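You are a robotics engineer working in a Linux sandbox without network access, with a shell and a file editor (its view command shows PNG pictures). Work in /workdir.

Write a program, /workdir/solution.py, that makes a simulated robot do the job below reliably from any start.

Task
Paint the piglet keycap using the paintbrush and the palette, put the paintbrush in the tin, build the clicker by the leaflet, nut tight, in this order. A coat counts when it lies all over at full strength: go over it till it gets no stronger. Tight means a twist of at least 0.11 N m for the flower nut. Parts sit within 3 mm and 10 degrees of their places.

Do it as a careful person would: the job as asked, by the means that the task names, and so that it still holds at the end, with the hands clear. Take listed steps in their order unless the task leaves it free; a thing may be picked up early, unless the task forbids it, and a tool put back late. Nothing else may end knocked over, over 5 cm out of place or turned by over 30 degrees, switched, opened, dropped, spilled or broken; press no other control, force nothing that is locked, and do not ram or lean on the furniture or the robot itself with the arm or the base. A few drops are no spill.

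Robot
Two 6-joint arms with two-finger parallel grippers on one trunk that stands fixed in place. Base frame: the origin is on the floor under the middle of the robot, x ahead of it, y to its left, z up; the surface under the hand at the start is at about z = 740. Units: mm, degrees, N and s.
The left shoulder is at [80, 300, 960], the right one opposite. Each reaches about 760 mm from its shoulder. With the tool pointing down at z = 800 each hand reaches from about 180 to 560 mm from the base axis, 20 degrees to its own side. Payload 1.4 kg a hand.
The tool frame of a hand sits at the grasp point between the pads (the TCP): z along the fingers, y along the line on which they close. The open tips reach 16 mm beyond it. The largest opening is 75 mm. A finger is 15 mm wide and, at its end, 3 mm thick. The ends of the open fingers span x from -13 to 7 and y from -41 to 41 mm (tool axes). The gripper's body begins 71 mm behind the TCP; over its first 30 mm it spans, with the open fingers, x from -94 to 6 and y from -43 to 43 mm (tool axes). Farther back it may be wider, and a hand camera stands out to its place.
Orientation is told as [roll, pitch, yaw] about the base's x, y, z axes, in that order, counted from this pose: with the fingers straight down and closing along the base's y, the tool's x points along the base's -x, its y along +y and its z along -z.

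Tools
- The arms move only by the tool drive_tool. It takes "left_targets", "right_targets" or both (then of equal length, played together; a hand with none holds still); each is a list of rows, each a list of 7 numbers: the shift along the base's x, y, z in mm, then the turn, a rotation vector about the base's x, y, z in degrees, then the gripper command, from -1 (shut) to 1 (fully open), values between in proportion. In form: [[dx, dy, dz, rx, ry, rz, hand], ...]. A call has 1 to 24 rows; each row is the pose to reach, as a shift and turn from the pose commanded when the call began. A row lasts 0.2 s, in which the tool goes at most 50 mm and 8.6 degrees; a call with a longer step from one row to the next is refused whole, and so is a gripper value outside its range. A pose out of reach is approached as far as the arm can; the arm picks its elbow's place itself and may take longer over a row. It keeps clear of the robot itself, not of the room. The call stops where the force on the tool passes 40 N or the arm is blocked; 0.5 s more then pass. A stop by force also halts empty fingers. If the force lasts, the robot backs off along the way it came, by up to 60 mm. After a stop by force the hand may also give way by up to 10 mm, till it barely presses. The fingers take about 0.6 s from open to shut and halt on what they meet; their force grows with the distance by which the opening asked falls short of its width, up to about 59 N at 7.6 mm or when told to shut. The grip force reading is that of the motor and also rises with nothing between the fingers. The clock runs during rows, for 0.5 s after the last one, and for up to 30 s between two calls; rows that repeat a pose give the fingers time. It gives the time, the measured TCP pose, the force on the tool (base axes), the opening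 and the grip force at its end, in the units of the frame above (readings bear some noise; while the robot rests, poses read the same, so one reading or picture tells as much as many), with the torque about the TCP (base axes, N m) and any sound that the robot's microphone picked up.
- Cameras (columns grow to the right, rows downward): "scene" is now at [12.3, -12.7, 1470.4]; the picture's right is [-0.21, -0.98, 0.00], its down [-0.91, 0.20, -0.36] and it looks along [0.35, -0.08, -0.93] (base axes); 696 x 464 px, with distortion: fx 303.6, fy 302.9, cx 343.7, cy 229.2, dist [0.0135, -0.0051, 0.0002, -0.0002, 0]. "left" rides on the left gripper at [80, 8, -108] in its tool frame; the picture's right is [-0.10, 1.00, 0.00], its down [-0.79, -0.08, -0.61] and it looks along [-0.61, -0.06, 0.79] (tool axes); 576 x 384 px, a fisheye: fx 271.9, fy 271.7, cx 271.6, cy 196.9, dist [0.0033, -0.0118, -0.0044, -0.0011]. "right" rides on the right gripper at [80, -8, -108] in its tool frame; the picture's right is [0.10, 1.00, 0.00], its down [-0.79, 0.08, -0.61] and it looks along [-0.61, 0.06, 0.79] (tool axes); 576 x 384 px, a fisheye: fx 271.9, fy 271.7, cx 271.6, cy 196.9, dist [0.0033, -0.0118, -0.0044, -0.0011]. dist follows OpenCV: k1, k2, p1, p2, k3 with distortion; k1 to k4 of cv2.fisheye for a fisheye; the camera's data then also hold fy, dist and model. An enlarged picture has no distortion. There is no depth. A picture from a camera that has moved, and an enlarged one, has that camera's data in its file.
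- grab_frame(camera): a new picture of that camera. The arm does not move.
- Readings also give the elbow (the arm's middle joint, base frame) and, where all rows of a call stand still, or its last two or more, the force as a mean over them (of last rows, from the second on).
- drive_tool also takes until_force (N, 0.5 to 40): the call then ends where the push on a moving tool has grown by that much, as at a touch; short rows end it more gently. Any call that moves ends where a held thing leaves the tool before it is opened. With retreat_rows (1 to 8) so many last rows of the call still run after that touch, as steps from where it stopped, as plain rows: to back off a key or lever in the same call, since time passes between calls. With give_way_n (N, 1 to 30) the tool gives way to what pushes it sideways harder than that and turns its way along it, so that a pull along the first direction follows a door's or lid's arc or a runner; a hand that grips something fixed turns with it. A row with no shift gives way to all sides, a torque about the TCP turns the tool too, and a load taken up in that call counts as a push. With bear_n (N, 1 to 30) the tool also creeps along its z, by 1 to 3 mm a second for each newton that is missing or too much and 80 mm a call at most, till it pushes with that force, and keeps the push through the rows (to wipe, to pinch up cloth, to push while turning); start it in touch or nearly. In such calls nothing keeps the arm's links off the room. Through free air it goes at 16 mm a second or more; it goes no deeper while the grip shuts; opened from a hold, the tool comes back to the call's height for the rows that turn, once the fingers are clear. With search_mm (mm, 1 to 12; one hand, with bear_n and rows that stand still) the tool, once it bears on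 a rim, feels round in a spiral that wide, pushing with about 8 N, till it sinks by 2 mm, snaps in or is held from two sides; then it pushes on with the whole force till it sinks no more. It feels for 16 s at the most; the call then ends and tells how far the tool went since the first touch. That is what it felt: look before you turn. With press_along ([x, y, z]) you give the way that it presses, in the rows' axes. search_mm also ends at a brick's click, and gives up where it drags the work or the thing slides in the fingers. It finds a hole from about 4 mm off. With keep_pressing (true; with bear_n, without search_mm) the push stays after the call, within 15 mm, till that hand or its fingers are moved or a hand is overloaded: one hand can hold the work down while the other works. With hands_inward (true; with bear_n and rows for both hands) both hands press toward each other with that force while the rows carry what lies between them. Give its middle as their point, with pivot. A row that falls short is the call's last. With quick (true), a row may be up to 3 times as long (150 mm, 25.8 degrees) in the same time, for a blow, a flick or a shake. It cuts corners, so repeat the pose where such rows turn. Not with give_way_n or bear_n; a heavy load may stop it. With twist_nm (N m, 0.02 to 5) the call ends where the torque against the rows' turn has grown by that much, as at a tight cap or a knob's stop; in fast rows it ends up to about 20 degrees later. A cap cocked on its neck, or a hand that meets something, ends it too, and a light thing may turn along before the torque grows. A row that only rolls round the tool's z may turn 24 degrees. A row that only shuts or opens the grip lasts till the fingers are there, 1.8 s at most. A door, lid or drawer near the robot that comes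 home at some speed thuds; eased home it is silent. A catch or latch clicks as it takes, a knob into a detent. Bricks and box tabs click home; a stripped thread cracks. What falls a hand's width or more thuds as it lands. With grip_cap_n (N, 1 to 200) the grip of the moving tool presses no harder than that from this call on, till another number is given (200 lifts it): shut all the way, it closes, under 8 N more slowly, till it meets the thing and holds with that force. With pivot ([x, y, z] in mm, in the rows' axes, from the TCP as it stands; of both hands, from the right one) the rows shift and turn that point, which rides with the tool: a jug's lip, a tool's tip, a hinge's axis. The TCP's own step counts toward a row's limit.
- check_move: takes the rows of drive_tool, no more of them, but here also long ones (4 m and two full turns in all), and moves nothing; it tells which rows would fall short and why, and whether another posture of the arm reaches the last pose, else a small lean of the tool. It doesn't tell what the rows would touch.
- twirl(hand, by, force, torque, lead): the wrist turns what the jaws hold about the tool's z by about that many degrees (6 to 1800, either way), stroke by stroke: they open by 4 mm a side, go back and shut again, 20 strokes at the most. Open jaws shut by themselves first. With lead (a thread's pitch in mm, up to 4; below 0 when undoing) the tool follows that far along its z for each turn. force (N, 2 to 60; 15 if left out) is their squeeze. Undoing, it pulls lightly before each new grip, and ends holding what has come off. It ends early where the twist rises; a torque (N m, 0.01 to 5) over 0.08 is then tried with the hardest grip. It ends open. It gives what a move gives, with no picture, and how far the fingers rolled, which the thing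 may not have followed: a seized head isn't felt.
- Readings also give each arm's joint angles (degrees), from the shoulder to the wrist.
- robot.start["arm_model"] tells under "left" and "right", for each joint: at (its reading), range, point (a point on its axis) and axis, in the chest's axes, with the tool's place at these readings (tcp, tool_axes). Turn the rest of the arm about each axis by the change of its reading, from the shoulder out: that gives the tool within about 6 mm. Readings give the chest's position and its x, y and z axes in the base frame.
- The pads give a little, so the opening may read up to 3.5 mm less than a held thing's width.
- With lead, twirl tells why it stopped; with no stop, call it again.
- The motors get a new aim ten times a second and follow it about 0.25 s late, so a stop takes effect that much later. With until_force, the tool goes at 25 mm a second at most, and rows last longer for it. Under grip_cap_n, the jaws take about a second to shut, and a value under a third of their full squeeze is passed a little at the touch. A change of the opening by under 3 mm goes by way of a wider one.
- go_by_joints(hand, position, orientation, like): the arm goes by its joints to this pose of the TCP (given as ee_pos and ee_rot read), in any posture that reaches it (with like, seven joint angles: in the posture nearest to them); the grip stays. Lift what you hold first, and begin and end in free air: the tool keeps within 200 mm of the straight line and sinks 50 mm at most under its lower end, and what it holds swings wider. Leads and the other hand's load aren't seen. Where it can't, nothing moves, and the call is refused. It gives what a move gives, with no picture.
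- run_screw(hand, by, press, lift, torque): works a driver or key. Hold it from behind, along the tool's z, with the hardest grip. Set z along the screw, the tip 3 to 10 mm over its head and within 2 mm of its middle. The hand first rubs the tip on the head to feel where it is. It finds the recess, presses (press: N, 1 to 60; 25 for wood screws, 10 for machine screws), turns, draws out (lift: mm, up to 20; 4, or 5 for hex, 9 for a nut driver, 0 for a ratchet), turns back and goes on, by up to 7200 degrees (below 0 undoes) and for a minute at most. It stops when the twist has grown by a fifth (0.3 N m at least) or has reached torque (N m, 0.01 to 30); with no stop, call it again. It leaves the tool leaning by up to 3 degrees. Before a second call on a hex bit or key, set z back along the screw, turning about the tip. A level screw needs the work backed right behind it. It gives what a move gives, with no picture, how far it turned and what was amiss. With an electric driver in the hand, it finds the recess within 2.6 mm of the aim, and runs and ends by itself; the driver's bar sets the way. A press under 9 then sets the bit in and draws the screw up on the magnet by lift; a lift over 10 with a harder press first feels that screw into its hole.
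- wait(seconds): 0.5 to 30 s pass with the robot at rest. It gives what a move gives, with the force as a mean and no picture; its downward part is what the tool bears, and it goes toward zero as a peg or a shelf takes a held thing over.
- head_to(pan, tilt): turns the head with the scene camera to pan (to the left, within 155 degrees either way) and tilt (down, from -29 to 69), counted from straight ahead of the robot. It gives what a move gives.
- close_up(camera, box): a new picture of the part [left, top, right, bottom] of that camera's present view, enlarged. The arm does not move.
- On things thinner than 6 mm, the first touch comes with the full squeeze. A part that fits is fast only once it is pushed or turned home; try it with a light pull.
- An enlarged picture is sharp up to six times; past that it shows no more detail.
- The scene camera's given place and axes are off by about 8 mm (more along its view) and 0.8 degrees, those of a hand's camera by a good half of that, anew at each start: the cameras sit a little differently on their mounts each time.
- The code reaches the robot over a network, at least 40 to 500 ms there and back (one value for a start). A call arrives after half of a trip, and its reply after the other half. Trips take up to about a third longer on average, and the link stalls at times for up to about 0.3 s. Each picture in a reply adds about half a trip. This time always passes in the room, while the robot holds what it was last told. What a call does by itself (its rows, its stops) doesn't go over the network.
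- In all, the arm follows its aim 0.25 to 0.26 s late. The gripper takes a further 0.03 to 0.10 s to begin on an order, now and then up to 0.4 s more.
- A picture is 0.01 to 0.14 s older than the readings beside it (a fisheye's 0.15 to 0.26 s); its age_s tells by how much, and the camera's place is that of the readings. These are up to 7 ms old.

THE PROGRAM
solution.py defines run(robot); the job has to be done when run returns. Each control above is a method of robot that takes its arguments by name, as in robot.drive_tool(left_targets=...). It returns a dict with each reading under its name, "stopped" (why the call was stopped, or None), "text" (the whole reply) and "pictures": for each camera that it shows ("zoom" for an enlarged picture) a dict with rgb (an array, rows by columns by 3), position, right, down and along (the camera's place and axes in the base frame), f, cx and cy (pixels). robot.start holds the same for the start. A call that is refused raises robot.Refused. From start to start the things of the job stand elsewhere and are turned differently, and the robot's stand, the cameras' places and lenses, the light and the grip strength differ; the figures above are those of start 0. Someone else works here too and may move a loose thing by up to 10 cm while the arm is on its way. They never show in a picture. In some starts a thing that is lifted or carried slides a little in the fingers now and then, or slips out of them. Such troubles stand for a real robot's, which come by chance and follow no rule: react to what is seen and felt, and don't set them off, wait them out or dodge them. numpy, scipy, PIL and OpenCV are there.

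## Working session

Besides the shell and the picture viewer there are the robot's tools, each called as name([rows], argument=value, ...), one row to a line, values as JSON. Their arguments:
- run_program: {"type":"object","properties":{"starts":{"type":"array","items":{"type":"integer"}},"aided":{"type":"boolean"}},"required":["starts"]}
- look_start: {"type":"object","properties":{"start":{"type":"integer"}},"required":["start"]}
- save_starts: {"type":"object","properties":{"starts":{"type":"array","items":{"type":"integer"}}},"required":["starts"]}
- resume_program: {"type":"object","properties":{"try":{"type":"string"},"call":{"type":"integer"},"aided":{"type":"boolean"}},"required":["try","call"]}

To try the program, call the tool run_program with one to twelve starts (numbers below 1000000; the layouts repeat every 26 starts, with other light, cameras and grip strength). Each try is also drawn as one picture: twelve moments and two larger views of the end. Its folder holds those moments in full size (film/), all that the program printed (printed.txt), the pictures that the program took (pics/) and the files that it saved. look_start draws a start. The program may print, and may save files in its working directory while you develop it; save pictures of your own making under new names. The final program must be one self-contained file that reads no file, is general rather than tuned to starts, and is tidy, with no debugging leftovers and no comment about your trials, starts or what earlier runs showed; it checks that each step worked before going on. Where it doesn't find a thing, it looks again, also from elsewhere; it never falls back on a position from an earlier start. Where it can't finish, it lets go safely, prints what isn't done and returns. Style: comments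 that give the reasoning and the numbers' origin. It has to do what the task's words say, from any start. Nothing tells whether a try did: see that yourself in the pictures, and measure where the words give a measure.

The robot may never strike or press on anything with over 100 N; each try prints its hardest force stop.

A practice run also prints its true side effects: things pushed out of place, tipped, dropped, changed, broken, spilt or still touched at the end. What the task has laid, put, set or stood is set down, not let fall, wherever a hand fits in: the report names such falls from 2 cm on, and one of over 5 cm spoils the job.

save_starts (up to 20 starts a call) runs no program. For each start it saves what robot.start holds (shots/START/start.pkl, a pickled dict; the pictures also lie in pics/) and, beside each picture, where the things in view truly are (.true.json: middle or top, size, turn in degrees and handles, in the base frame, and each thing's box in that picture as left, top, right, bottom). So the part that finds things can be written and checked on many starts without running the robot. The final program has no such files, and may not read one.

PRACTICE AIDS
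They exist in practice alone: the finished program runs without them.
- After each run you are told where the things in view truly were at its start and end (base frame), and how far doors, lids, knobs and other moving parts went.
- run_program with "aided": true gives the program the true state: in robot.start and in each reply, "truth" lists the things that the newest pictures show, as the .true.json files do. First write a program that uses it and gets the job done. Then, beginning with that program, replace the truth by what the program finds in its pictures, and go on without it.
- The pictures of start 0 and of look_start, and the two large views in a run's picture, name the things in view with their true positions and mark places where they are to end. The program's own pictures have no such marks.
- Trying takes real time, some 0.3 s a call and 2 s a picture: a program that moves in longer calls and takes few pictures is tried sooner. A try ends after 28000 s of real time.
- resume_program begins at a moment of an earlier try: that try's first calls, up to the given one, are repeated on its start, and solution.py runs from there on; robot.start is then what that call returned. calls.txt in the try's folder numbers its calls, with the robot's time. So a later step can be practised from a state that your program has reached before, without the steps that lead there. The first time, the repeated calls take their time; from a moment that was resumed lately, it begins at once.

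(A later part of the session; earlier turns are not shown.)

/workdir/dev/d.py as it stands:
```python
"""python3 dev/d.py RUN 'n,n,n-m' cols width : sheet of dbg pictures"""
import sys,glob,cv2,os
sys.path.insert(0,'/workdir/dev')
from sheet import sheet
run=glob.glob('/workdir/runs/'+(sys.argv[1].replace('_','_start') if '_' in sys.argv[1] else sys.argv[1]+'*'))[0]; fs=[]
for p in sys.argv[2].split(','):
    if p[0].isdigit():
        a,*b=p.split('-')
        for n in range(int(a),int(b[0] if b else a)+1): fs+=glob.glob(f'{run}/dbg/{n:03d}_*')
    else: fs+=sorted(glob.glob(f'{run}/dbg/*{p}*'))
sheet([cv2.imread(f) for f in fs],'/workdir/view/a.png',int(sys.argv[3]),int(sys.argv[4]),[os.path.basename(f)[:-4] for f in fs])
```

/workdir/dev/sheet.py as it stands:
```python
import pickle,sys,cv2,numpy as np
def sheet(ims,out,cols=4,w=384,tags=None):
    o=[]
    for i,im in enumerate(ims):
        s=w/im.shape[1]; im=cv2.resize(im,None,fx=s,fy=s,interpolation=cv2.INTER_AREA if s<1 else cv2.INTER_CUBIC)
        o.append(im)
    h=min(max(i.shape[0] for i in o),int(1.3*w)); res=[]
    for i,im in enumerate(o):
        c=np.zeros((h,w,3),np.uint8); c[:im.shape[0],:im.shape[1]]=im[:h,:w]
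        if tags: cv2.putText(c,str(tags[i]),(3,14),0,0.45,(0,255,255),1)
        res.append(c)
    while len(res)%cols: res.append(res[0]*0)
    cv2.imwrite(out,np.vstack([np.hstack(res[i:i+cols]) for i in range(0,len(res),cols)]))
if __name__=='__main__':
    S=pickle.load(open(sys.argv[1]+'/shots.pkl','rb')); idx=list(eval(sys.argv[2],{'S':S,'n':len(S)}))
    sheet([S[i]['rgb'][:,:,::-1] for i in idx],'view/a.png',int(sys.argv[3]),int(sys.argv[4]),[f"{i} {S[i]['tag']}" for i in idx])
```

run_program(starts=[0,4,1,9,11,12,14,16,18,19,20,22], aided=true)

```text
start 0: the program ran to its end; ended at 1446 s after 725 calls; force stops 0; side effects: none; picture: runs/058_start0/film.png
truly, at the start (base frame, mm): paintbrush middle [310.0, -308.0, 762.0], turned 2.0 degrees; piglet keycap middle [246.0, 120.0, 747.0], turned -40.0 degrees; palette middle [400.0, -224.0, 745.0], turned -104.0 degrees; tin top [229.0, -242.0, 744.0], turned -94.0 degrees; clicker base middle [275.0, -48.0, 759.0], turned -4.0 degrees; clicker cover middle [512.0, 285.0, 744.0], turned 163.0 degrees; flower nut middle [244.0, 279.0, 747.0], turned 67.0 degrees; hen keycap middle [354.0, 281.0, 747.0], turned 106.0 degrees; cow keycap middle [388.0, 50.0, 747.0], turned -85.0 degrees; panda keycap middle [209.0, 194.0, 747.0], turned -91.0 degrees; brush rest middle [311.0, -313.0, 752.0], turned -88.0 degrees; tin middle [229.0, -242.0, 749.0], turned -94.0 degrees; fourth switch stem middle [311.0, -50.0, 774.0], slid to -0.0 (shut 0.0, open 3.0); third switch stem middle [273.0, -48.0, 774.0], slid to -0.0 (shut 0.0, open 3.0); leaflet middle [582.0, -49.0, 873.0], turned -90.0 degrees; second switch stem middle [235.0, -45.0, 774.0], slid to -0.0 (shut 0.0, open 3.0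)
truly, at the end (base frame, mm): paintbrush middle [229.0, -240.0, 749.0], turned 176.0 degrees; piglet keycap middle [349.0, 128.0, 781.0], turned 59.0 degrees; palette middle [400.0, -223.0, 745.0], turned -104.0 degrees; tin top [229.0, -242.0, 744.0], turned -94.0 degrees; clicker base middle [331.0, 97.0, 759.0], turned 59.0 degrees; clicker cover middle [331.0, 98.0, 762.0], turned 59.0 degrees; flower nut middle [375.0, 170.0, 774.0], turned 88.0 degrees; hen keycap middle [291.0, 31.0, 781.0], turned 59.0 degrees; cow keycap middle [310.0, 63.0, 781.0], turned 59.0 degrees; panda keycap middle [330.0, 96.0, 781.0], turned 59.0 degrees; brush rest middle [310.0, -313.0, 752.0], turned -88.0 degrees; tin middle [229.0, -242.0, 749.0], turned -94.0 degrees
truly, parts that move: fourth switch stem slides from 0 (shut) to 3 (open) mm: -0 at the start, -0 to 3 on the way, -0 at the end; third switch stem slides from 0 (shut) to 3 (open) mm: -0 at the start, -0 to -0 on the way, -0 at the end; second switch stem slides from 0 (shut) to 3 (open) mm: -0 at the start, -0 to 3 on the way, 3 at the end; first switch stem slides from 0 (shut) to 3 (open) mm: -0 at the start, -0 to 3 on the way, -0 at the end
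Done.

start 4: the program ran to its end; ended at 1266 s after 673 calls; force stops 0; side effects: none; picture: runs/058_start4/film.png
truly, at the start (base frame, mm): paintbrush middle [314.0, -168.0, 762.0], turned 1.0 degrees; piglet keycap middle [324.0, 124.0, 747.0], turned -7.0 degrees; palette middle [475.0, -348.0, 745.0], turned -119.0 degrees; tin top [209.0, -276.0, 744.0], turned -94.0 degrees; clicker base middle [387.0, 115.0, 759.0], turned 91.0 degrees; clicker cover middle [494.0, 345.0, 744.0], turned -45.0 degrees; flower nut middle [294.0, 281.0, 747.0], turned -115.0 degrees; hen keycap middle [259.0, 354.0, 747.0], turned -61.0 degrees; cow keycap middle [258.0, 155.0, 747.0], turned 86.0 degrees; panda keycap middle [301.0, 225.0, 747.0], turned 153.0 degrees; fourth switch stem middle [386.0, 151.0, 774.0], slid to -0.0 (shut 0.0, open 3.0); brush rest middle [315.0, -173.0, 752.0], turned -89.0 degrees; third switch stem middle [387.0, 113.0, 774.0], slid to -0.0 (shut 0.0, open 3.0); tin middle [209.0, -276.0, 749.0], turned -94.0 degrees; second switch stem middle [388.0, 75.0, 774.0], slid to -0.0 (shut 0.0, open 3.0); first switch stem middle [389.0, 37.0, 774.0], slid to -0.0 (shut 0.0, open 3.0)
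truly, at the end (base frame, mm): paintbrush middle [209.0, -273.0, 748.0], turned 171.0 degrees; piglet keycap middle [346.0, 149.0, 781.0], turned 59.0 degrees; palette middle [475.0, -349.0, 745.0], turned -120.0 degrees; tin top [214.0, -276.0, 744.0], turned -97.0 degrees; clicker base middle [328.0, 118.0, 759.0], turned 59.0 degrees; clicker cover middle [328.0, 118.0, 762.0], turned 59.0 degrees; flower nut middle [371.0, 191.0, 774.0], turned 94.0 degrees; hen keycap middle [287.0, 51.0, 781.0], turned 59.0 degrees; cow keycap middle [307.0, 84.0, 781.0], turned 58.0 degrees; panda keycap middle [327.0, 117.0, 781.0], turned 59.0 degrees; tin middle [214.0, -276.0, 749.0], turned -97.0 degrees; brush rest middle [314.0, -173.0, 752.0], turned -89.0 degrees
truly, parts that move: fourth switch stem slides from 0 (shut) to 3 (open) mm: -0 at the start, -0 to -0 on the way, -0 at the end; third switch stem slides from 0 (shut) to 3 (open) mm: -0 at the start, -0 to 3 on the way, -0 at the end; second switch stem slides from 0 (shut) to 3 (open) mm: -0 at the start, -0 to 3 on the way, -0 at the end; first switch stem slides from 0 (shut) to 3 (open) mm: -0 at the start, -0 to 3 on the way, 3 at the end; light switch rocker turns from -7 (shut) to 7 (open) degrees: 7 at the start, 7 to 7 on the way, 7 at the end
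Done.

start 1: the program ran to its end; ended at 1285 s after 724 calls; force stops 0; side effects: none; picture: runs/058_start1/film.png
truly, at the start (base frame, mm): paintbrush middle [353.0, -355.0, 762.0], turned 16.0 degrees; piglet keycap middle [329.0, -52.0, 747.0], turned 47.0 degrees; palette middle [516.0, -421.0, 745.0], turned -159.0 degrees; tin top [255.0, -383.0, 744.0], turned -93.0 degrees; clicker base middle [305.0, -182.0, 759.0], turned -162.0 degrees; clicker cover middle [481.0, 221.0, 744.0], turned -111.0 degrees; flower nut middle [344.0, 238.0, 747.0], turned -98.0 degrees; hen keycap middle [376.0, 126.0, 747.0], turned -151.0 degrees; cow keycap middle [449.0, -48.0, 747.0], turned -8.0 degrees; panda keycap middle [364.0, 24.0, 747.0], turned 21.0 degrees; brush rest middle [355.0, -360.0, 752.0], turned -74.0 degrees; second switch stem middle [343.0, -170.0, 774.0], slid to -0.0 (shut 0.0, open 3.0); first switch stem middle [379.0, -158.0, 774.0], slid to -0.0 (shut 0.0, open 3.0); third switch stem middle [307.0, -181.0, 774.0], slid to -0.0 (shut 0.0, open 3.0); fourth switch stem middle [271.0, -193.0, 774.0], slid to -0.0 (shut 0.0, open 3.0); tin middle [255.0, -383.0, 749.0], turned -93.0 degrees
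truly, at the end (base frame, mm): paintbrush middle [255.0, -383.0, 749.0], turned -3.0 degrees; piglet keycap middle [275.0, 52.0, 781.0], turned 118.0 degrees; palette middle [516.0, -421.0, 745.0], turned -159.0 degrees; tin top [254.0, -382.0, 744.0], turned -93.0 degrees; clicker base middle [292.0, 20.0, 759.0], turned 118.0 degrees; clicker cover middle [292.0, 21.0, 762.0], turned 118.0 degrees; flower nut middle [253.0, 95.0, 774.0], turned 169.0 degrees; hen keycap middle [329.0, -49.0, 781.0], turned 118.0 degrees; cow keycap middle [311.0, -15.0, 781.0], turned 118.0 degrees; panda keycap middle [293.0, 18.0, 781.0], turned 118.0 degrees; tin middle [254.0, -382.0, 749.0], turned -93.0 degrees; brush rest middle [355.0, -359.0, 752.0], turned -74.0 degrees
truly, parts that move: second switch stem slides from 0 (shut) to 3 (open) mm: -0 at the start, -0 to 3 on the way, -0 at the end; first switch stem slides from 0 (shut) to 3 (open) mm: -0 at the start, -0 to 3 on the way, -0 at the end; third switch stem slides from 0 (shut) to 3 (open) mm: -0 at the start, -0 to 3 on the way, -0 at the end; fourth switch stem slides from 0 (shut) to 3 (open) mm: -0 at the start, -0 to 3 on the way, -0 at the end
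Done.

start 9: the program ran to its end; ended at 1522 s after 718 calls; force stops 0; side effects: none; picture: runs/058_start9/film.png
truly, at the start (base frame, mm): paintbrush middle [446.0, -242.0, 762.0], turned 19.0 degrees; piglet keycap middle [337.0, 102.0, 747.0], turned 24.0 degrees; palette middle [584.0, -275.0, 745.0], turned -11.0 degrees; tin top [309.0, -283.0, 744.0], turned -94.0 degrees; clicker base middle [468.0, 15.0, 759.0], turned -90.0 degrees; clicker cover middle [539.0, 100.0, 744.0], turned -95.0 degrees; flower nut middle [522.0, 363.0, 747.0], turned -7.0 degrees; hen keycap middle [372.0, 206.0, 747.0], turned -176.0 degrees; cow keycap middle [460.0, 159.0, 747.0], turned -10.0 degrees; panda keycap middle [323.0, 276.0, 747.0], turned -152.0 degrees; brush rest middle [448.0, -247.0, 752.0], turned -71.0 degrees; tin middle [309.0, -283.0, 749.0], turned -94.0 degrees; first switch stem middle [468.0, 93.0, 774.0], slid to -0.0 (shut 0.0, open 3.0); second switch stem middle [468.0, 55.0, 774.0], slid to -0.0 (shut 0.0, open 3.0); fourth switch stem middle [468.0, -21.0, 774.0], slid to -0.0 (shut 0.0, open 3.0); third switch stem middle [468.0, 17.0, 774.0], slid to -0.0 (shut 0.0, open 3.0)
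truly, at the end (base frame, mm): paintbrush middle [305.0, -283.0, 748.0], turned -3.0 degrees; piglet keycap middle [376.0, 53.0, 781.0], turned -61.0 degrees; palette middle [585.0, -275.0, 745.0], turned -11.0 degrees; tin top [304.0, -282.0, 744.0], turned -93.0 degrees; clicker base middle [358.0, 84.0, 759.0], turned -60.0 degrees; clicker cover middle [358.0, 84.0, 762.0], turned -60.0 degrees; flower nut middle [401.0, 11.0, 774.0], turned -91.0 degrees; hen keycap middle [319.0, 152.0, 781.0], turned -60.0 degrees; cow keycap middle [338.0, 119.0, 781.0], turned -61.0 degrees; panda keycap middle [357.0, 86.0, 781.0], turned -61.0 degrees; tin middle [304.0, -282.0, 749.0], turned -93.0 degrees; brush rest middle [448.0, -247.0, 752.0], turned -71.0 degrees
truly, parts that move: first switch stem slides from 0 (shut) to 3 (open) mm: -0 at the start, -0 to 3 on the way, -0 at the end; second switch stem slides from 0 (shut) to 3 (open) mm: -0 at the start, -0 to 3 on the way, 3 at the end; fourth switch stem slides from 0 (shut) to 3 (open) mm: -0 at the start, -0 to 3 on the way, -0 at the end; third switch stem slides from 0 (shut) to 3 (open) mm: -0 at the start, -0 to 3 on the way, 3 at the end
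click the panda on: the panda is not where it was
Done.

start 11: the program ran to its end; ended at 1472 s after 706 calls; force stops 0; side effects: none; picture: runs/058_start11/film.png
truly, at the start (base frame, mm): paintbrush middle [345.0, -297.0, 762.0], turned -9.0 degrees; piglet keycap middle [443.0, 91.0, 747.0], turned -3.0 degrees; palette middle [463.0, -259.0, 745.0], turned 106.0 degrees; tin top [242.0, -324.0, 744.0], turned -91.0 degrees; clicker base middle [404.0, -76.0, 759.0], turned 22.0 degrees; clicker cover middle [538.0, 328.0, 744.0], turned 77.0 degrees; flower nut middle [346.0, 329.0, 747.0], turned 50.0 degrees; hen keycap middle [292.0, 158.0, 747.0], turned -126.0 degrees; cow keycap middle [419.0, 173.0, 747.0], turned -66.0 degrees; panda keycap middle [314.0, 219.0, 747.0], turned -138.0 degrees; brush rest middle [345.0, -302.0, 752.0], turned -99.0 degrees; tin middle [242.0, -324.0, 749.0], turned -91.0 degrees; first switch stem middle [332.0, -105.0, 774.0], slid to -0.0 (shut 0.0, open 3.0); second switch stem middle [367.0, -91.0, 774.0], slid to -0.0 (shut 0.0, open 3.0); third switch stem middle [402.0, -77.0, 774.0], slid to -0.0 (shut 0.0, open 3.0); fourth switch stem middle [437.0, -63.0, 774.0], slid to -0.0 (shut 0.0, open 3.0)
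truly, at the end (base frame, mm): paintbrush middle [232.0, -324.0, 748.0], turned -1.0 degrees; piglet keycap middle [428.0, 73.0, 781.0], turned 60.0 degrees; palette middle [463.0, -259.0, 745.0], turned 106.0 degrees; tin top [237.0, -324.0, 744.0], turned -91.0 degrees; clicker base middle [410.0, 42.0, 759.0], turned 60.0 degrees; clicker cover middle [410.0, 41.0, 762.0], turned 60.0 degrees; flower nut middle [453.0, 116.0, 774.0], turned -122.0 degrees; hen keycap middle [371.0, -25.0, 781.0], turned 60.0 degrees; cow keycap middle [390.0, 8.0, 781.0], turned 59.0 degrees; panda keycap middle [409.0, 40.0, 781.0], turned 60.0 degrees; tin middle [237.0, -324.0, 749.0], turned -91.0 degrees; brush rest middle [344.0, -302.0, 752.0], turned -99.0 degrees
truly, parts that move: first switch stem slides from 0 (shut) to 3 (open) mm: -0 at the start, -0 to 3 on the way, -0 at the end; second switch stem slides from 0 (shut) to 3 (open) mm: -0 at the start, -0 to 3 on the way, -0 at the end; third switch stem slides from 0 (shut) to 3 (open) mm: -0 at the start, -0 to 3 on the way, -0 at the end; fourth switch stem slides from 0 (shut) to 3 (open) mm: -0 at the start, -0 to 3 on the way, -0 at the end; light switch rocker turns from -7 (shut) to 7 (open) degrees: 7 at the start, 7 to 7 on the way, 7 at the end
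Done.

start 12: the program ran to its end; ended at 1377 s after 732 calls; force stops 0; side effects: none; picture: runs/058_start12/film.png
truly, at the start (base frame, mm): paintbrush middle [362.0, -340.0, 762.0], turned 0.0 degrees; piglet keycap middle [322.0, 31.0, 747.0], turned -24.0 degrees; palette middle [444.0, -270.0, 745.0], turned -82.0 degrees; tin top [278.0, -325.0, 744.0], turned -89.0 degrees; clicker base middle [375.0, -65.0, 759.0], turned -163.0 degrees; clicker cover middle [522.0, 243.0, 744.0], turned -85.0 degrees; flower nut middle [420.0, 315.0, 747.0], turned 148.0 degrees; hen keycap middle [296.0, 171.0, 747.0], turned 63.0 degrees; cow keycap middle [450.0, 109.0, 747.0], turned 20.0 degrees; panda keycap middle [290.0, 278.0, 747.0], turned -7.0 degrees; brush rest middle [363.0, -345.0, 752.0], turned -90.0 degrees; tin middle [278.0, -325.0, 749.0], turned -89.0 degrees; fourth switch stem middle [341.0, -76.0, 774.0], slid to -0.0 (shut 0.0, open 3.0); third switch stem middle [377.0, -64.0, 774.0], slid to -0.0 (shut 0.0, open 3.0); second switch stem middle [413.0, -53.0, 774.0], slid to -0.0 (shut 0.0, open 3.0); first switch stem middle [449.0, -42.0, 774.0], slid to -0.0 (shut 0.0, open 3.0)
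truly, at the end (base frame, mm): paintbrush middle [280.0, -321.0, 749.0], turned -179.0 degrees; piglet keycap middle [381.0, 105.0, 781.0], turned 103.0 degrees; palette middle [444.0, -270.0, 745.0], turned -82.0 degrees; tin top [278.0, -325.0, 744.0], turned -89.0 degrees; clicker base middle [389.0, 70.0, 759.0], turned 103.0 degrees; clicker cover middle [389.0, 70.0, 762.0], turned 103.0 degrees; flower nut middle [371.0, 153.0, 774.0], turned 125.0 degrees; hen keycap middle [406.0, -7.0, 781.0], turned 103.0 degrees; cow keycap middle [398.0, 30.0, 781.0], turned 102.0 degrees; panda keycap middle [389.0, 68.0, 781.0], turned 103.0 degrees; brush rest middle [362.0, -345.0, 752.0], turned -90.0 degrees; tin middle [278.0, -325.0, 749.0], turned -89.0 degrees
truly, parts that move: fourth switch stem slides from 0 (shut) to 3 (open) mm: -0 at the start, -0 to 3 on the way, -0 at the end; third switch stem slides from 0 (shut) to 3 (open) mm: -0 at the start, -0 to 3 on the way, -0 at the end; second switch stem slides from 0 (shut) to 3 (open) mm: -0 at the start, -0 to 3 on the way, -0 at the end; first switch stem slides from 0 (shut) to 3 (open) mm: -0 at the start, -0 to 3 on the way, -0 at the end
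paint the piglet's first wall: the piglet is not where it was
Done.

start 14: the program ran to its end; ended at 1203 s after 688 calls; force stops 0; side effects: none; picture: runs/058_start14/film.png
truly, at the start (base frame, mm): paintbrush middle [369.0, -217.0, 762.0], turned -3.0 degrees; piglet keycap middle [279.0, 148.0, 747.0], turned -94.0 degrees; palette middle [522.0, -306.0, 745.0], turned 14.0 degrees; tin top [282.0, -212.0, 744.0], turned -91.0 degrees; clicker base middle [313.0, 25.0, 759.0], turned 25.0 degrees; clicker cover middle [426.0, 330.0, 744.0], turned -93.0 degrees; hen keycap middle [356.0, 392.0, 747.0], turned 101.0 degrees; cow keycap middle [376.0, 180.0, 747.0], turned 98.0 degrees; panda keycap middle [436.0, 174.0, 747.0], turned -98.0 degrees; brush rest middle [369.0, -222.0, 752.0], turned -93.0 degrees; tin middle [282.0, -212.0, 749.0], turned -91.0 degrees; leaflet middle [609.0, 136.0, 873.0], turned -93.0 degrees; fourth switch stem middle [346.0, 40.0, 774.0], slid to -0.0 (shut 0.0, open 3.0); third switch stem middle [311.0, 24.0, 774.0], slid to -0.0 (shut 0.0, open 3.0); second switch stem middle [277.0, 8.0, 774.0], slid to -0.0 (shut 0.0, open 3.0); first switch stem middle [242.0, -8.0, 774.0], slid to -0.0 (shut 0.0, open 3.0)
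truly, at the end (base frame, mm): paintbrush middle [282.0, -215.0, 749.0], turned -2.0 degrees; piglet keycap middle [399.0, 35.0, 781.0], turned -45.0 degrees; palette middle [522.0, -306.0, 745.0], turned 14.0 degrees; tin top [282.0, -212.0, 744.0], turned -91.0 degrees; clicker base middle [373.0, 60.0, 759.0], turned -45.0 degrees; clicker cover middle [373.0, 60.0, 762.0], turned -45.0 degrees; flower nut middle [433.0, 0.0, 774.0], turned -115.0 degrees; hen keycap middle [318.0, 116.0, 781.0], turned -46.0 degrees; cow keycap middle [345.0, 89.0, 781.0], turned -46.0 degrees; panda keycap middle [372.0, 62.0, 781.0], turned -46.0 degrees; brush rest middle [369.0, -222.0, 752.0], turned -93.0 degrees; tin middle [282.0, -212.0, 749.0], turned -91.0 degrees
truly, parts that move: fourth switch stem slides from 0 (shut) to 3 (open) mm: -0 at the start, -0 to 3 on the way, -0 at the end; third switch stem slides from 0 (shut) to 3 (open) mm: -0 at the start, -0 to 3 on the way, -0 at the end; second switch stem slides from 0 (shut) to 3 (open) mm: -0 at the start, -0 to 3 on the way, -0 at the end; first switch stem slides from 0 (shut) to 3 (open) mm: -0 at the start, -0 to 3 on the way, -0 at the end; light switch rocker turns from -7 (shut) to 7 (open) degrees: 7 at the start, 7 to 7 on the way, 7 at the end
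paint the piglet's first wall: the piglet is not where it was
paint the piglet's first wall: the piglet is not where it was
Done.

start 16: the program ran to its end; ended at 1405 s after 708 calls; force stops 0; side effects: none; picture: runs/058_start16/film.png
truly, at the start (base frame, mm): paintbrush middle [410.0, -240.0, 762.0], turned -7.0 degrees; piglet keycap middle [395.0, 86.0, 747.0], turned -108.0 degrees; palette middle [509.0, -231.0, 745.0], turned -72.0 degrees; tin top [300.0, -273.0, 744.0], turned -93.0 degrees; clicker base middle [297.0, 21.0, 759.0], turned 111.0 degrees; clicker cover middle [337.0, 364.0, 744.0], turned -75.0 degrees; flower nut middle [422.0, 360.0, 747.0], turned -48.0 degrees; hen keycap middle [497.0, 279.0, 747.0], turned -63.0 degrees; cow keycap middle [473.0, 54.0, 747.0], turned 148.0 degrees; panda keycap middle [400.0, 153.0, 747.0], turned 87.0 degrees; brush rest middle [410.0, -245.0, 752.0], turned -97.0 degrees; tin middle [300.0, -273.0, 749.0], turned -93.0 degrees; first switch stem middle [325.0, -52.0, 774.0], slid to -0.0 (shut 0.0, open 3.0); fourth switch stem middle [284.0, 55.0, 774.0], slid to -0.0 (shut 0.0, open 3.0); second switch stem middle [311.0, -16.0, 774.0], slid to -0.0 (shut 0.0, open 3.0); third switch stem middle [298.0, 19.0, 774.0], slid to -0.0 (shut 0.0, open 3.0)
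truly, at the end (base frame, mm): paintbrush middle [300.0, -272.0, 749.0], turned -3.0 degrees; piglet keycap middle [287.0, 55.0, 781.0], turned 110.0 degrees; palette middle [509.0, -231.0, 745.0], turned -72.0 degrees; tin top [300.0, -273.0, 744.0], turned -93.0 degrees; clicker base middle [299.0, 22.0, 759.0], turned 110.0 degrees; clicker cover middle [300.0, 21.0, 762.0], turned 110.0 degrees; flower nut middle [270.0, 101.0, 774.0], turned -111.0 degrees; hen keycap middle [326.0, -52.0, 781.0], turned 110.0 degrees; cow keycap middle [313.0, -16.0, 781.0], turned 110.0 degrees; panda keycap middle [300.0, 20.0, 781.0], turned 110.0 degrees; tin middle [300.0, -273.0, 749.0], turned -93.0 degrees; brush rest middle [410.0, -245.0, 752.0], turned -97.0 degrees
truly, parts that move: first switch stem slides from 0 (shut) to 3 (open) mm: -0 at the start, -0 to 3 on the way, -0 at the end; fourth switch stem slides from 0 (shut) to 3 (open) mm: -0 at the start, -0 to -0 on the way, -0 at the end; second switch stem slides from 0 (shut) to 3 (open) mm: -0 at the start, -0 to 3 on the way, -0 at the end; third switch stem slides from 0 (shut) to 3 (open) mm: -0 at the start, -0 to 3 on the way, -0 at the end
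Done.

start 18: the program ran to its end; ended at 1669 s after 803 calls; force stops 0; side effects: none; picture: runs/058_start18/film.png
truly, at the start (base frame, mm): paintbrush middle [357.0, -230.0, 762.0], turned 3.0 degrees; piglet keycap middle [372.0, -70.0, 747.0], turned 85.0 degrees; palette middle [482.0, -375.0, 745.0], turned -104.0 degrees; tin top [271.0, -365.0, 744.0], turned -95.0 degrees; clicker base middle [256.0, -11.0, 759.0], turned 87.0 degrees; clicker cover middle [504.0, 272.0, 744.0], turned 97.0 degrees; flower nut middle [434.0, 256.0, 747.0], turned -5.0 degrees; hen keycap middle [394.0, 145.0, 747.0], turned -65.0 degrees; cow keycap middle [479.0, -63.0, 747.0], turned -17.0 degrees; panda keycap middle [329.0, 74.0, 747.0], turned -44.0 degrees; brush rest middle [358.0, -235.0, 752.0], turned -87.0 degrees; tin middle [271.0, -365.0, 749.0], turned -95.0 degrees; first switch stem middle [251.0, -89.0, 774.0], slid to -0.0 (shut 0.0, open 3.0); second switch stem middle [254.0, -51.0, 774.0], slid to -0.0 (shut 0.0, open 3.0); leaflet middle [626.0, -70.0, 873.0], turned -87.0 degrees; fourth switch stem middle [258.0, 25.0, 774.0], slid to -0.0 (shut 0.0, open 3.0)
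truly, at the end (base frame, mm): paintbrush middle [267.0, -364.0, 749.0], turned -7.0 degrees; piglet keycap middle [255.0, 34.0, 781.0], turned 87.0 degrees; palette middle [482.0, -375.0, 745.0], turned -104.0 degrees; tin top [266.0, -364.0, 744.0], turned -95.0 degrees; clicker base middle [253.0, -2.0, 759.0], turned 86.0 degrees; clicker cover middle [252.0, -2.0, 762.0], turned 87.0 degrees; flower nut middle [258.0, 83.0, 774.0], turned -57.0 degrees; hen keycap middle [248.0, -80.0, 781.0], turned 87.0 degrees; cow keycap middle [250.0, -42.0, 781.0], turned 86.0 degrees; panda keycap middle [253.0, -4.0, 781.0], turned 87.0 degrees; tin middle [266.0, -364.0, 749.0], turned -95.0 degrees; brush rest middle [357.0, -235.0, 752.0], turned -86.0 degrees
truly, parts that move: first switch stem slides from 0 (shut) to 3 (open) mm: -0 at the start, -0 to 3 on the way, 3 at the end; second switch stem slides from 0 (shut) to 3 (open) mm: -0 at the start, -0 to 3 on the way, 3 at the end; fourth switch stem slides from 0 (shut) to 3 (open) mm: -0 at the start, -0 to -0 on the way, -0 at the end; third switch stem slides from 0 (shut) to 3 (open) mm: -0 at the start, -0 to 3 on the way, 3 at the end
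paint the piglet's first wall: the piglet is not where it was
put the nut on: the nut has missed the stud
put the nut on: the base is not where it was
Done.

start 19: the program ran to its end; ended at 1212 s after 684 calls; force stops 0; side effects: none; picture: runs/058_start19/film.png
truly, at the start (base frame, mm): paintbrush middle [369.0, -339.0, 762.0], turned 6.0 degrees; piglet keycap middle [360.0, 98.0, 747.0], turned 33.0 degrees; palette middle [463.0, -219.0, 745.0], turned 89.0 degrees; tin top [276.0, -300.0, 744.0], turned -96.0 degrees; clicker base middle [443.0, -14.0, 759.0], turned -87.0 degrees; clicker cover middle [524.0, 234.0, 744.0], turned -171.0 degrees; flower nut middle [377.0, 184.0, 747.0], turned 144.0 degrees; hen keycap middle [268.0, 247.0, 747.0], turned -87.0 degrees; cow keycap middle [280.0, 47.0, 747.0], turned -65.0 degrees; panda keycap middle [316.0, 159.0, 747.0], turned 35.0 degrees; brush rest middle [370.0, -344.0, 752.0], turned -84.0 degrees; tin middle [276.0, -300.0, 749.0], turned -96.0 degrees; first switch stem middle [439.0, 64.0, 774.0], slid to -0.0 (shut 0.0, open 3.0); fourth switch stem middle [445.0, -50.0, 774.0], slid to -0.0 (shut 0.0, open 3.0); second switch stem middle [441.0, 26.0, 774.0], slid to -0.0 (shut 0.0, open 3.0); leaflet middle [630.0, -98.0, 873.0], turned -89.0 degrees
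truly, at the end (base frame, mm): paintbrush middle [270.0, -300.0, 748.0], turned -6.0 degrees; piglet keycap middle [412.0, 68.0, 781.0], turned 44.0 degrees; palette middle [463.0, -219.0, 745.0], turned 89.0 degrees; tin top [272.0, -298.0, 744.0], turned -96.0 degrees; clicker base middle [387.0, 43.0, 759.0], turned 44.0 degrees; clicker cover middle [386.0, 42.0, 762.0], turned 44.0 degrees; flower nut middle [448.0, 102.0, 774.0], turned 5.0 degrees; hen keycap middle [330.0, -12.0, 781.0], turned 44.0 degrees; cow keycap middle [358.0, 15.0, 781.0], turned 44.0 degrees; panda keycap middle [385.0, 41.0, 781.0], turned 44.0 degrees; brush rest middle [370.0, -344.0, 752.0], turned -84.0 degrees; tin middle [272.0, -298.0, 749.0], turned -96.0 degrees
truly, parts that move: first switch stem slides from 0 (shut) to 3 (open) mm: -0 at the start, -0 to 3 on the way, 3 at the end; fourth switch stem slides from 0 (shut) to 3 (open) mm: -0 at the start, -0 to 3 on the way, -0 at the end; second switch stem slides from 0 (shut) to 3 (open) mm: -0 at the start, -0 to 3 on the way, -0 at the end; third switch stem slides from 0 (shut) to 3 (open) mm: -0 at the start, -0 to 3 on the way, 3 at the end
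Done.

start 20: the program ran to its end; ended at 1448 s after 759 calls; force stops 0; side effects: none; picture: runs/058_start20/film.png
truly, at the start (base frame, mm): paintbrush middle [361.0, -269.0, 762.0], turned 8.0 degrees; piglet keycap middle [291.0, 107.0, 747.0], turned -67.0 degrees; palette middle [474.0, -334.0, 745.0], turned 89.0 degrees; tin top [282.0, -215.0, 744.0], turned -89.0 degrees; clicker base middle [345.0, -36.0, 759.0], turned 3.0 degrees; clicker cover middle [533.0, 313.0, 744.0], turned 174.0 degrees; flower nut middle [249.0, 247.0, 747.0], turned 143.0 degrees; hen keycap middle [432.0, 190.0, 747.0], turned 154.0 degrees; cow keycap middle [382.0, 50.0, 747.0], turned -87.0 degrees; panda keycap middle [408.0, 135.0, 747.0], turned -72.0 degrees; brush rest middle [362.0, -274.0, 752.0], turned -82.0 degrees; tin middle [282.0, -215.0, 749.0], turned -89.0 degrees; fourth switch stem middle [381.0, -34.0, 774.0], slid to -0.0 (shut 0.0, open 3.0); third switch stem middle [343.0, -36.0, 774.0], slid to -0.0 (shut 0.0, open 3.0); second switch stem middle [305.0, -38.0, 774.0], slid to -0.0 (shut 0.0, open 3.0); first switch stem middle [267.0, -40.0, 774.0], slid to -0.0 (shut 0.0, open 3.0)
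truly, at the end (base frame, mm): paintbrush middle [282.0, -217.0, 749.0], turned 178.0 degrees; piglet keycap middle [329.0, 103.0, 781.0], turned 87.0 degrees; palette middle [474.0, -334.0, 745.0], turned 90.0 degrees; tin top [278.0, -216.0, 744.0], turned -90.0 degrees; clicker base middle [327.0, 67.0, 759.0], turned 87.0 degrees; clicker cover middle [327.0, 66.0, 762.0], turned 87.0 degrees; flower nut middle [331.0, 151.0, 774.0], turned 9.0 degrees; hen keycap middle [323.0, -11.0, 781.0], turned 86.0 degrees; cow keycap middle [325.0, 27.0, 781.0], turned 87.0 degrees; panda keycap middle [327.0, 65.0, 781.0], turned 87.0 degrees; brush rest middle [362.0, -274.0, 752.0], turned -82.0 degrees; tin middle [278.0, -216.0, 749.0], turned -90.0 degrees
truly, parts that move: fourth switch stem slides from 0 (shut) to 3 (open) mm: -0 at the start, -0 to 3 on the way, -0 at the end; third switch stem slides from 0 (shut) to 3 (open) mm: -0 at the start, -0 to 3 on the way, 3 at the end; second switch stem slides from 0 (shut) to 3 (open) mm: -0 at the start, -0 to 3 on the way, -0 at the end; first switch stem slides from 0 (shut) to 3 (open) mm: -0 at the start, -0 to 3 on the way, -0 at the end
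click the piglet on: the piglet is not where it was
Done.

start 22: the program ran to its end; ended at 1358 s after 735 calls; force stops 0; side effects: none; picture: runs/058_start22/film.png
truly, at the start (base frame, mm): paintbrush middle [434.0, -300.0, 762.0], turned -1.0 degrees; piglet keycap middle [382.0, 51.0, 747.0], turned -93.0 degrees; palette middle [515.0, -276.0, 745.0], turned -97.0 degrees; tin top [339.0, -380.0, 744.0], turned -91.0 degrees; clicker base middle [372.0, -50.0, 759.0], turned 19.0 degrees; clicker cover middle [514.0, 164.0, 744.0], turned 86.0 degrees; flower nut middle [452.0, 197.0, 747.0], turned -87.0 degrees; hen keycap middle [354.0, 224.0, 747.0], turned -170.0 degrees; cow keycap middle [524.0, 1.0, 747.0], turned -9.0 degrees; panda keycap middle [361.0, 127.0, 747.0], turned -119.0 degrees; brush rest middle [435.0, -305.0, 752.0], turned -91.0 degrees; tin middle [339.0, -380.0, 749.0], turned -91.0 degrees; second switch stem middle [334.0, -63.0, 774.0], slid to -0.0 (shut 0.0, open 3.0); first switch stem middle [298.0, -76.0, 774.0], slid to -0.0 (shut 0.0, open 3.0); third switch stem middle [370.0, -51.0, 774.0], slid to -0.0 (shut 0.0, open 3.0); fourth switch stem middle [406.0, -38.0, 774.0], slid to -0.0 (shut 0.0, open 3.0)
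truly, at the end (base frame, mm): paintbrush middle [337.0, -380.0, 749.0], turned -2.0 degrees; piglet keycap middle [396.0, 0.0, 781.0], turned -107.0 degrees; palette middle [515.0, -275.0, 745.0], turned -97.0 degrees; tin top [339.0, -380.0, 744.0], turned -91.0 degrees; clicker base middle [406.0, 35.0, 759.0], turned -106.0 degrees; clicker cover middle [406.0, 34.0, 762.0], turned -106.0 degrees; flower nut middle [382.0, -47.0, 774.0], turned -136.0 degrees; hen keycap middle [428.0, 110.0, 781.0], turned -106.0 degrees; cow keycap middle [417.0, 73.0, 781.0], turned -107.0 degrees; panda keycap middle [406.0, 37.0, 781.0], turned -107.0 degrees; tin middle [339.0, -380.0, 749.0], turned -91.0 degrees; brush rest middle [435.0, -305.0, 752.0], turned -91.0 degrees
truly, parts that move: second switch stem slides from 0 (shut) to 3 (open) mm: -0 at the start, -0 to 3 on the way, -0 at the end; first switch stem slides from 0 (shut) to 3 (open) mm: -0 at the start, -0 to 3 on the way, 3 at the end; third switch stem slides from 0 (shut) to 3 (open) mm: -0 at the start, -0 to 3 on the way, -0 at the end; fourth switch stem slides from 0 (shut) to 3 (open) mm: -0 at the start, -0 to -0 on the way, -0 at the end
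put the nut on: the nut is not where it was
Done.
```

View /workdir/runs/058_start18/film.png

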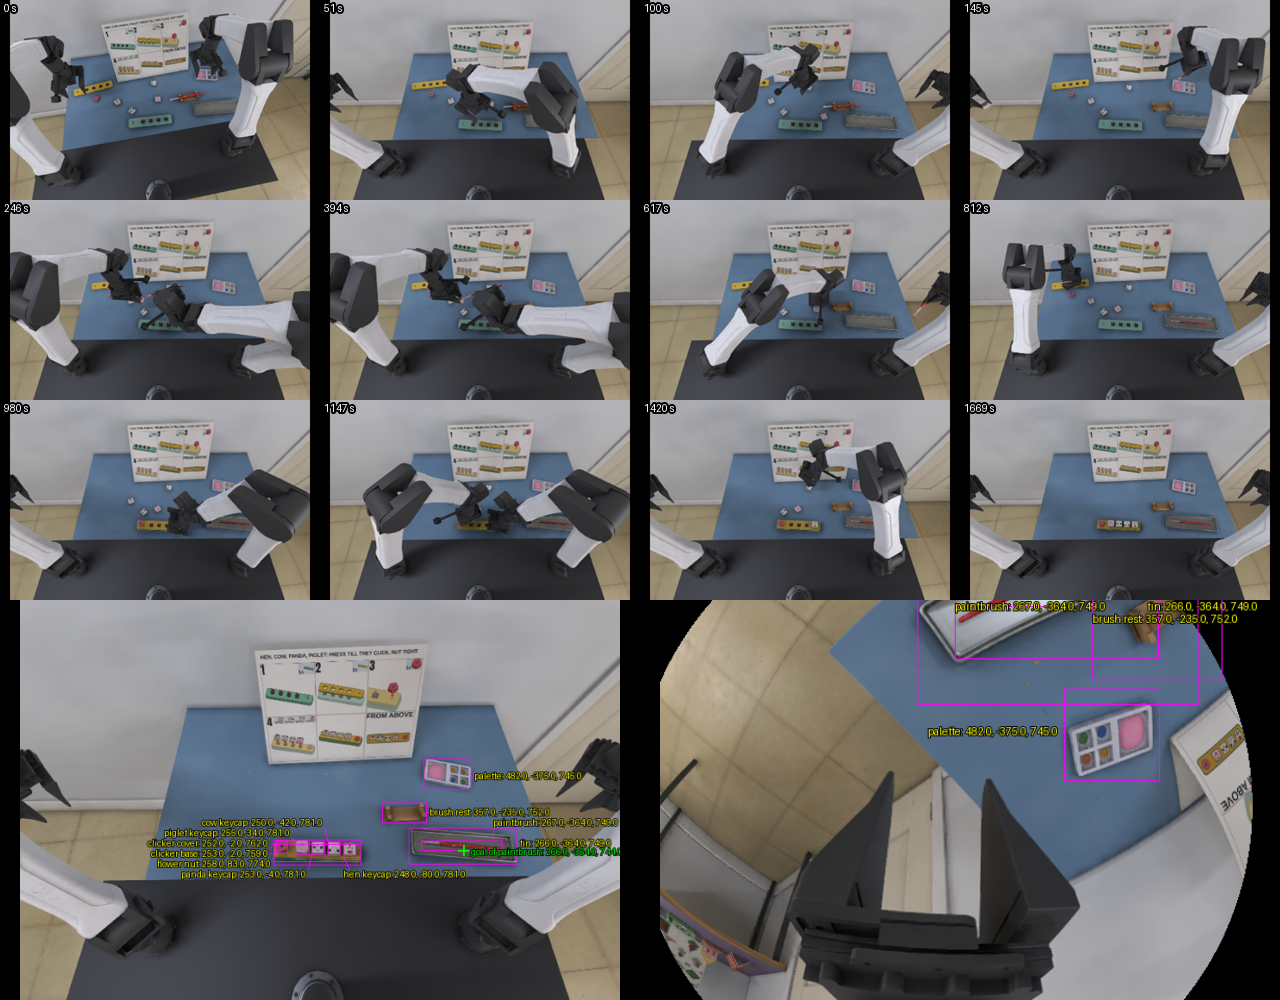

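```bash
cd /workdir; cp -r src src_bak_0430; awk '/STEP put the nut on/{f=1} /STEP tighten/{f=0} f' runs/058_start18/log.txt | grep -v '   >' | grep -v 'route' | cut -c1-210 | head -90
```

```text
[419 843] STEP put the nut on 
[422 849] see left nut share 0.93 seen 1.00 chi 3 [1.84 0.62 0.2  0.26 0.11 0.22] [0.12 0.12 0.29 0.33 0.32 0.25] #189
[424 852] see left nut share 0.98 seen 1.00 chi 2 [0.19 0.25 0.06 0.25 0.29 0.07] [0.12 0.12 0.27 0.3  0.3  0.23] #190
[429 864] at grasp left nut [  0.49  -0.35  18.6    0.     0.   -36.  ] [-0.21  0.43  0.77 -0.    0.14  0.  ] 
[432 868] in hand left nut 0.93 67 [-0.41  0.43 -0.15 -0.42 -0.72 -0.23] [0.11 0.1  0.14 0.35 0.42 0.35] [ -0.69   0.11 -17.09  -0.18  -0.82  35.77] #191
[432 868] easiest left 19.75 [258.36  72.44 781.8    0.     0.   -18.82] 
[434 871] see left base share 0.50 seen 0.43 chi 47 [ 1.3   0.27  2.33  1.63 -1.19  0.16] [0.23 0.13 0.42 0.34 0.22 0.12] #192
[436 873] in hand left nut 0.92 66 [ 0.02 -0.05 -0.05 -0.15  0.26  0.06] [0.1  0.1  0.14 0.35 0.36 0.35] [ -0.73   0.08 -17.    -0.39  -0.61  35.79] #193
[437 873] see left base share 0.55 seen 0.39 chi 26 [ 0.26  0.92  1.74  1.02 -0.77  0.11] [0.23 0.14 0.43 0.33 0.21 0.11] #194
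[438 873] stud 0.85 22 [0.1  0.48] #195
[442 884] hover nut [  -0.06    0.11   41.67   -0.06   -0.05 -104.87] 
[442 884]   truth nut [261.0, 73.0, 786.0] -18.00 1 [779.0, 793.0] | est 
[442 884]   truth base [256.0, -11.0, 759.0] 87.00 0 [740.0, 778.0] | est [248.37  -8.64  86.16]
[443 887] peck [0. 0.] [-0.12  0.66 35.62] 
[445 892] peck [ 1.16 -0.33] [ 1.17  0.21 37.34] 
[447 897] peck [0.37 0.61] [ 1.01  1.1  37.32] 
[449 902] peck [-1.19  0.19] [ 0.84 -0.13 37.  ] 
[451 907] peck [-2.06 -0.72] [-1.17  1.25 39.99] 
[453 912] peck [-0.69 -2.07] [ 0.08 -0.47 37.14] 
[454 913] TROUBLE put the nut on the nut has missed the stud 
[455 915] STEP put the nut on 
[455 915] easiest left 19.77 [254.06  76.17 781.8    0.     0.   -18.84] 
[457 917] not there left base 0.41 143 [3.25 3.31 0.43 0.18 0.14 2.05] #196
[459 917] candidate left base base [240.37   1.36] 0.58 167 [np.float64(0.58)] #197
[459 917] see left base share 0.58 seen 0.44 chi 9 [-7.77 -5.93 -0.14  0.34  0.09 -0.22] [0.39 0.32 0.55 0.7  0.3  0.15] #198
[461 920] in hand left nut 0.92 66 [ 0.08 -0.   -0.03  0.01 -0.13 -0.5 ] [0.1  0.1  0.14 0.34 0.33 0.35] [ -0.69   0.12 -16.95  -0.32  -0.72  35.27] #199
[462 920] not there left base 0.48 122 [0.64 0.6  0.46 0.18 0.14 0.34] #200
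[464 920] candidate left base base [241.8   2.1] 0.48 111 [np.float64(0.48)] #201
[464 920] TROUBLE put the nut on the base is not where it was 
[464 920] STEP put the nut on 
[467 927] candidate scene base base [248.  -5.] 0.63 352 [np.float64(0.63)] #202
[467 927] see scene base share 0.63 seen 0.84 chi 14 [ 2.76  3.47 -0.92  0.08 -0.41 -0.06] [0.21 0.33 0.89 0.43 0.42 0.18] #203
[467 927] easiest left 19.79 [252.21  80.43 781.8    0.     0.   -18.42] 
[469 933] not there left base 0.49 129 [0.88 0.87 0.6  0.17 0.15 0.39] #204
[471 933] candidate left base base [245.14  -0.42] 0.55 125 [np.float64(0.55)] #205
[471 933] see left base share 0.55 seen 0.34 chi 3 [-1.04 -0.57  0.13  0.02 -0.26  0.07] [0.5  0.31 0.7  0.68 0.31 0.15] #206
[473 937] in hand left nut 0.86 62 [-0.03  0.01  0.1  -0.05  0.01 -0.21] [0.1  0.1  0.14 0.35 0.32 0.35] [ -0.69   0.1  -16.81  -0.33  -0.73  35.02] #207
[474 937] not there left base 0.43 110 [0.62 0.57 0.47 0.15 0.12 0.33] #208
[476 937] candidate left base base [245.14  -0.12] 0.55 121 [np.float64(0.55)] #209
[476 937] see left base share 0.55 seen 0.33 chi 1 [ 0.6  -0.07  0.33  0.   -0.28  0.04] [0.42 0.29 0.65 0.67 0.32 0.14] #210
[477 937] stud 0.96 25 [ 0.34 -0.29] #211
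[482 951] hover nut [   0.      0.1    41.37    0.06   -0.09 -104.93] 
[482 951]   truth nut [256.0, 81.0, 786.0] -18.00 0 [779.0, 793.0] | est 
[482 951]   truth base [251.0, -2.0, 759.0] 87.00 0 [740.0, 778.0] | est [247.33  -3.9   86.57]
[483 954] peck [0. 0.] [ 0.24  0.6  34.77] 
[484 954] in hand left nut 0.78 56 [-0.12  0.13  0.22  0.05  0.04 -0.24] [0.1  0.1  0.14 0.33 0.34 0.33] [ -0.87   0.14 -16.58  -0.29  -0.67  34.78] #212
[484 954] height [   0.77   -0.12   35.      0.13   -0.22 -105.17] 
[484 954]   truth nut [256.0, 82.0, 780.0] -18.00 0 [773.0, 787.0] | est 
[484 954]   truth base [251.0, -3.0, 759.0] 87.00 0 [740.0, 778.0] | est [247.33  -3.9   86.57]
[487 958] part left nut 0.97 101 [ 1.09  0.6   2.49  0.26 -0.16 39.  ] #213
[487 958]   truth nut [256.0, 82.0, 780.0] -18.00 0 [773.0, 787.0] | est 
[487 958]   truth base [251.0, -3.0, 759.0] 87.00 0 [740.0, 778.0] | est [247.33  -3.9   86.57]
[487 958] KEEP 6 call 487
[487 958]   truth base [251.0, -3.0, 759.0] 87.00 0 [740.0, 778.0] | est [247.33  -3.9   86.57]
[487 958]   truth leaflet [626.0, -70.0, 873.0] -87.00 0 [740.0, 1005.0] | est [528.19 -77.62   2.08]
[487 958]   truth tin [266.0, -364.0, 749.0] -95.00 0 [740.0, 758.0] | est [ 264.52 -366.47   84.24]
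[487 958]   truth palette [482.0, -375.0, 745.0] -104.00 0 [740.0, 750.0] | est [ 476.13 -378.62 -104.55]
[487 958]   truth cow [479.0, -63.0, 747.0] -17.00 0 [740.0, 754.0] | est [475.29 -66.7  -17.32]
[487 958]   truth panda [329.0, 74.0, 747.0] -44.00 0 [740.0, 754.0] | est [325.99  71.22 -44.3 ]
[487 958]   truth hen [394.0, 145.0, 747.0] -65.00 0 [740.0, 754.0] | est [391.8  142.27 -65.14]
[487 958]   truth piglet [345.0, 1.0, 747.0] -56.00 0 [740.0, 754.0] | est [341.7  -1.5 -56.7]
```

```bash
cd /workdir; python3 dev/d.py 058_18 '192,194,195,200,203,208' 3 640
```

```text
(no output)
```

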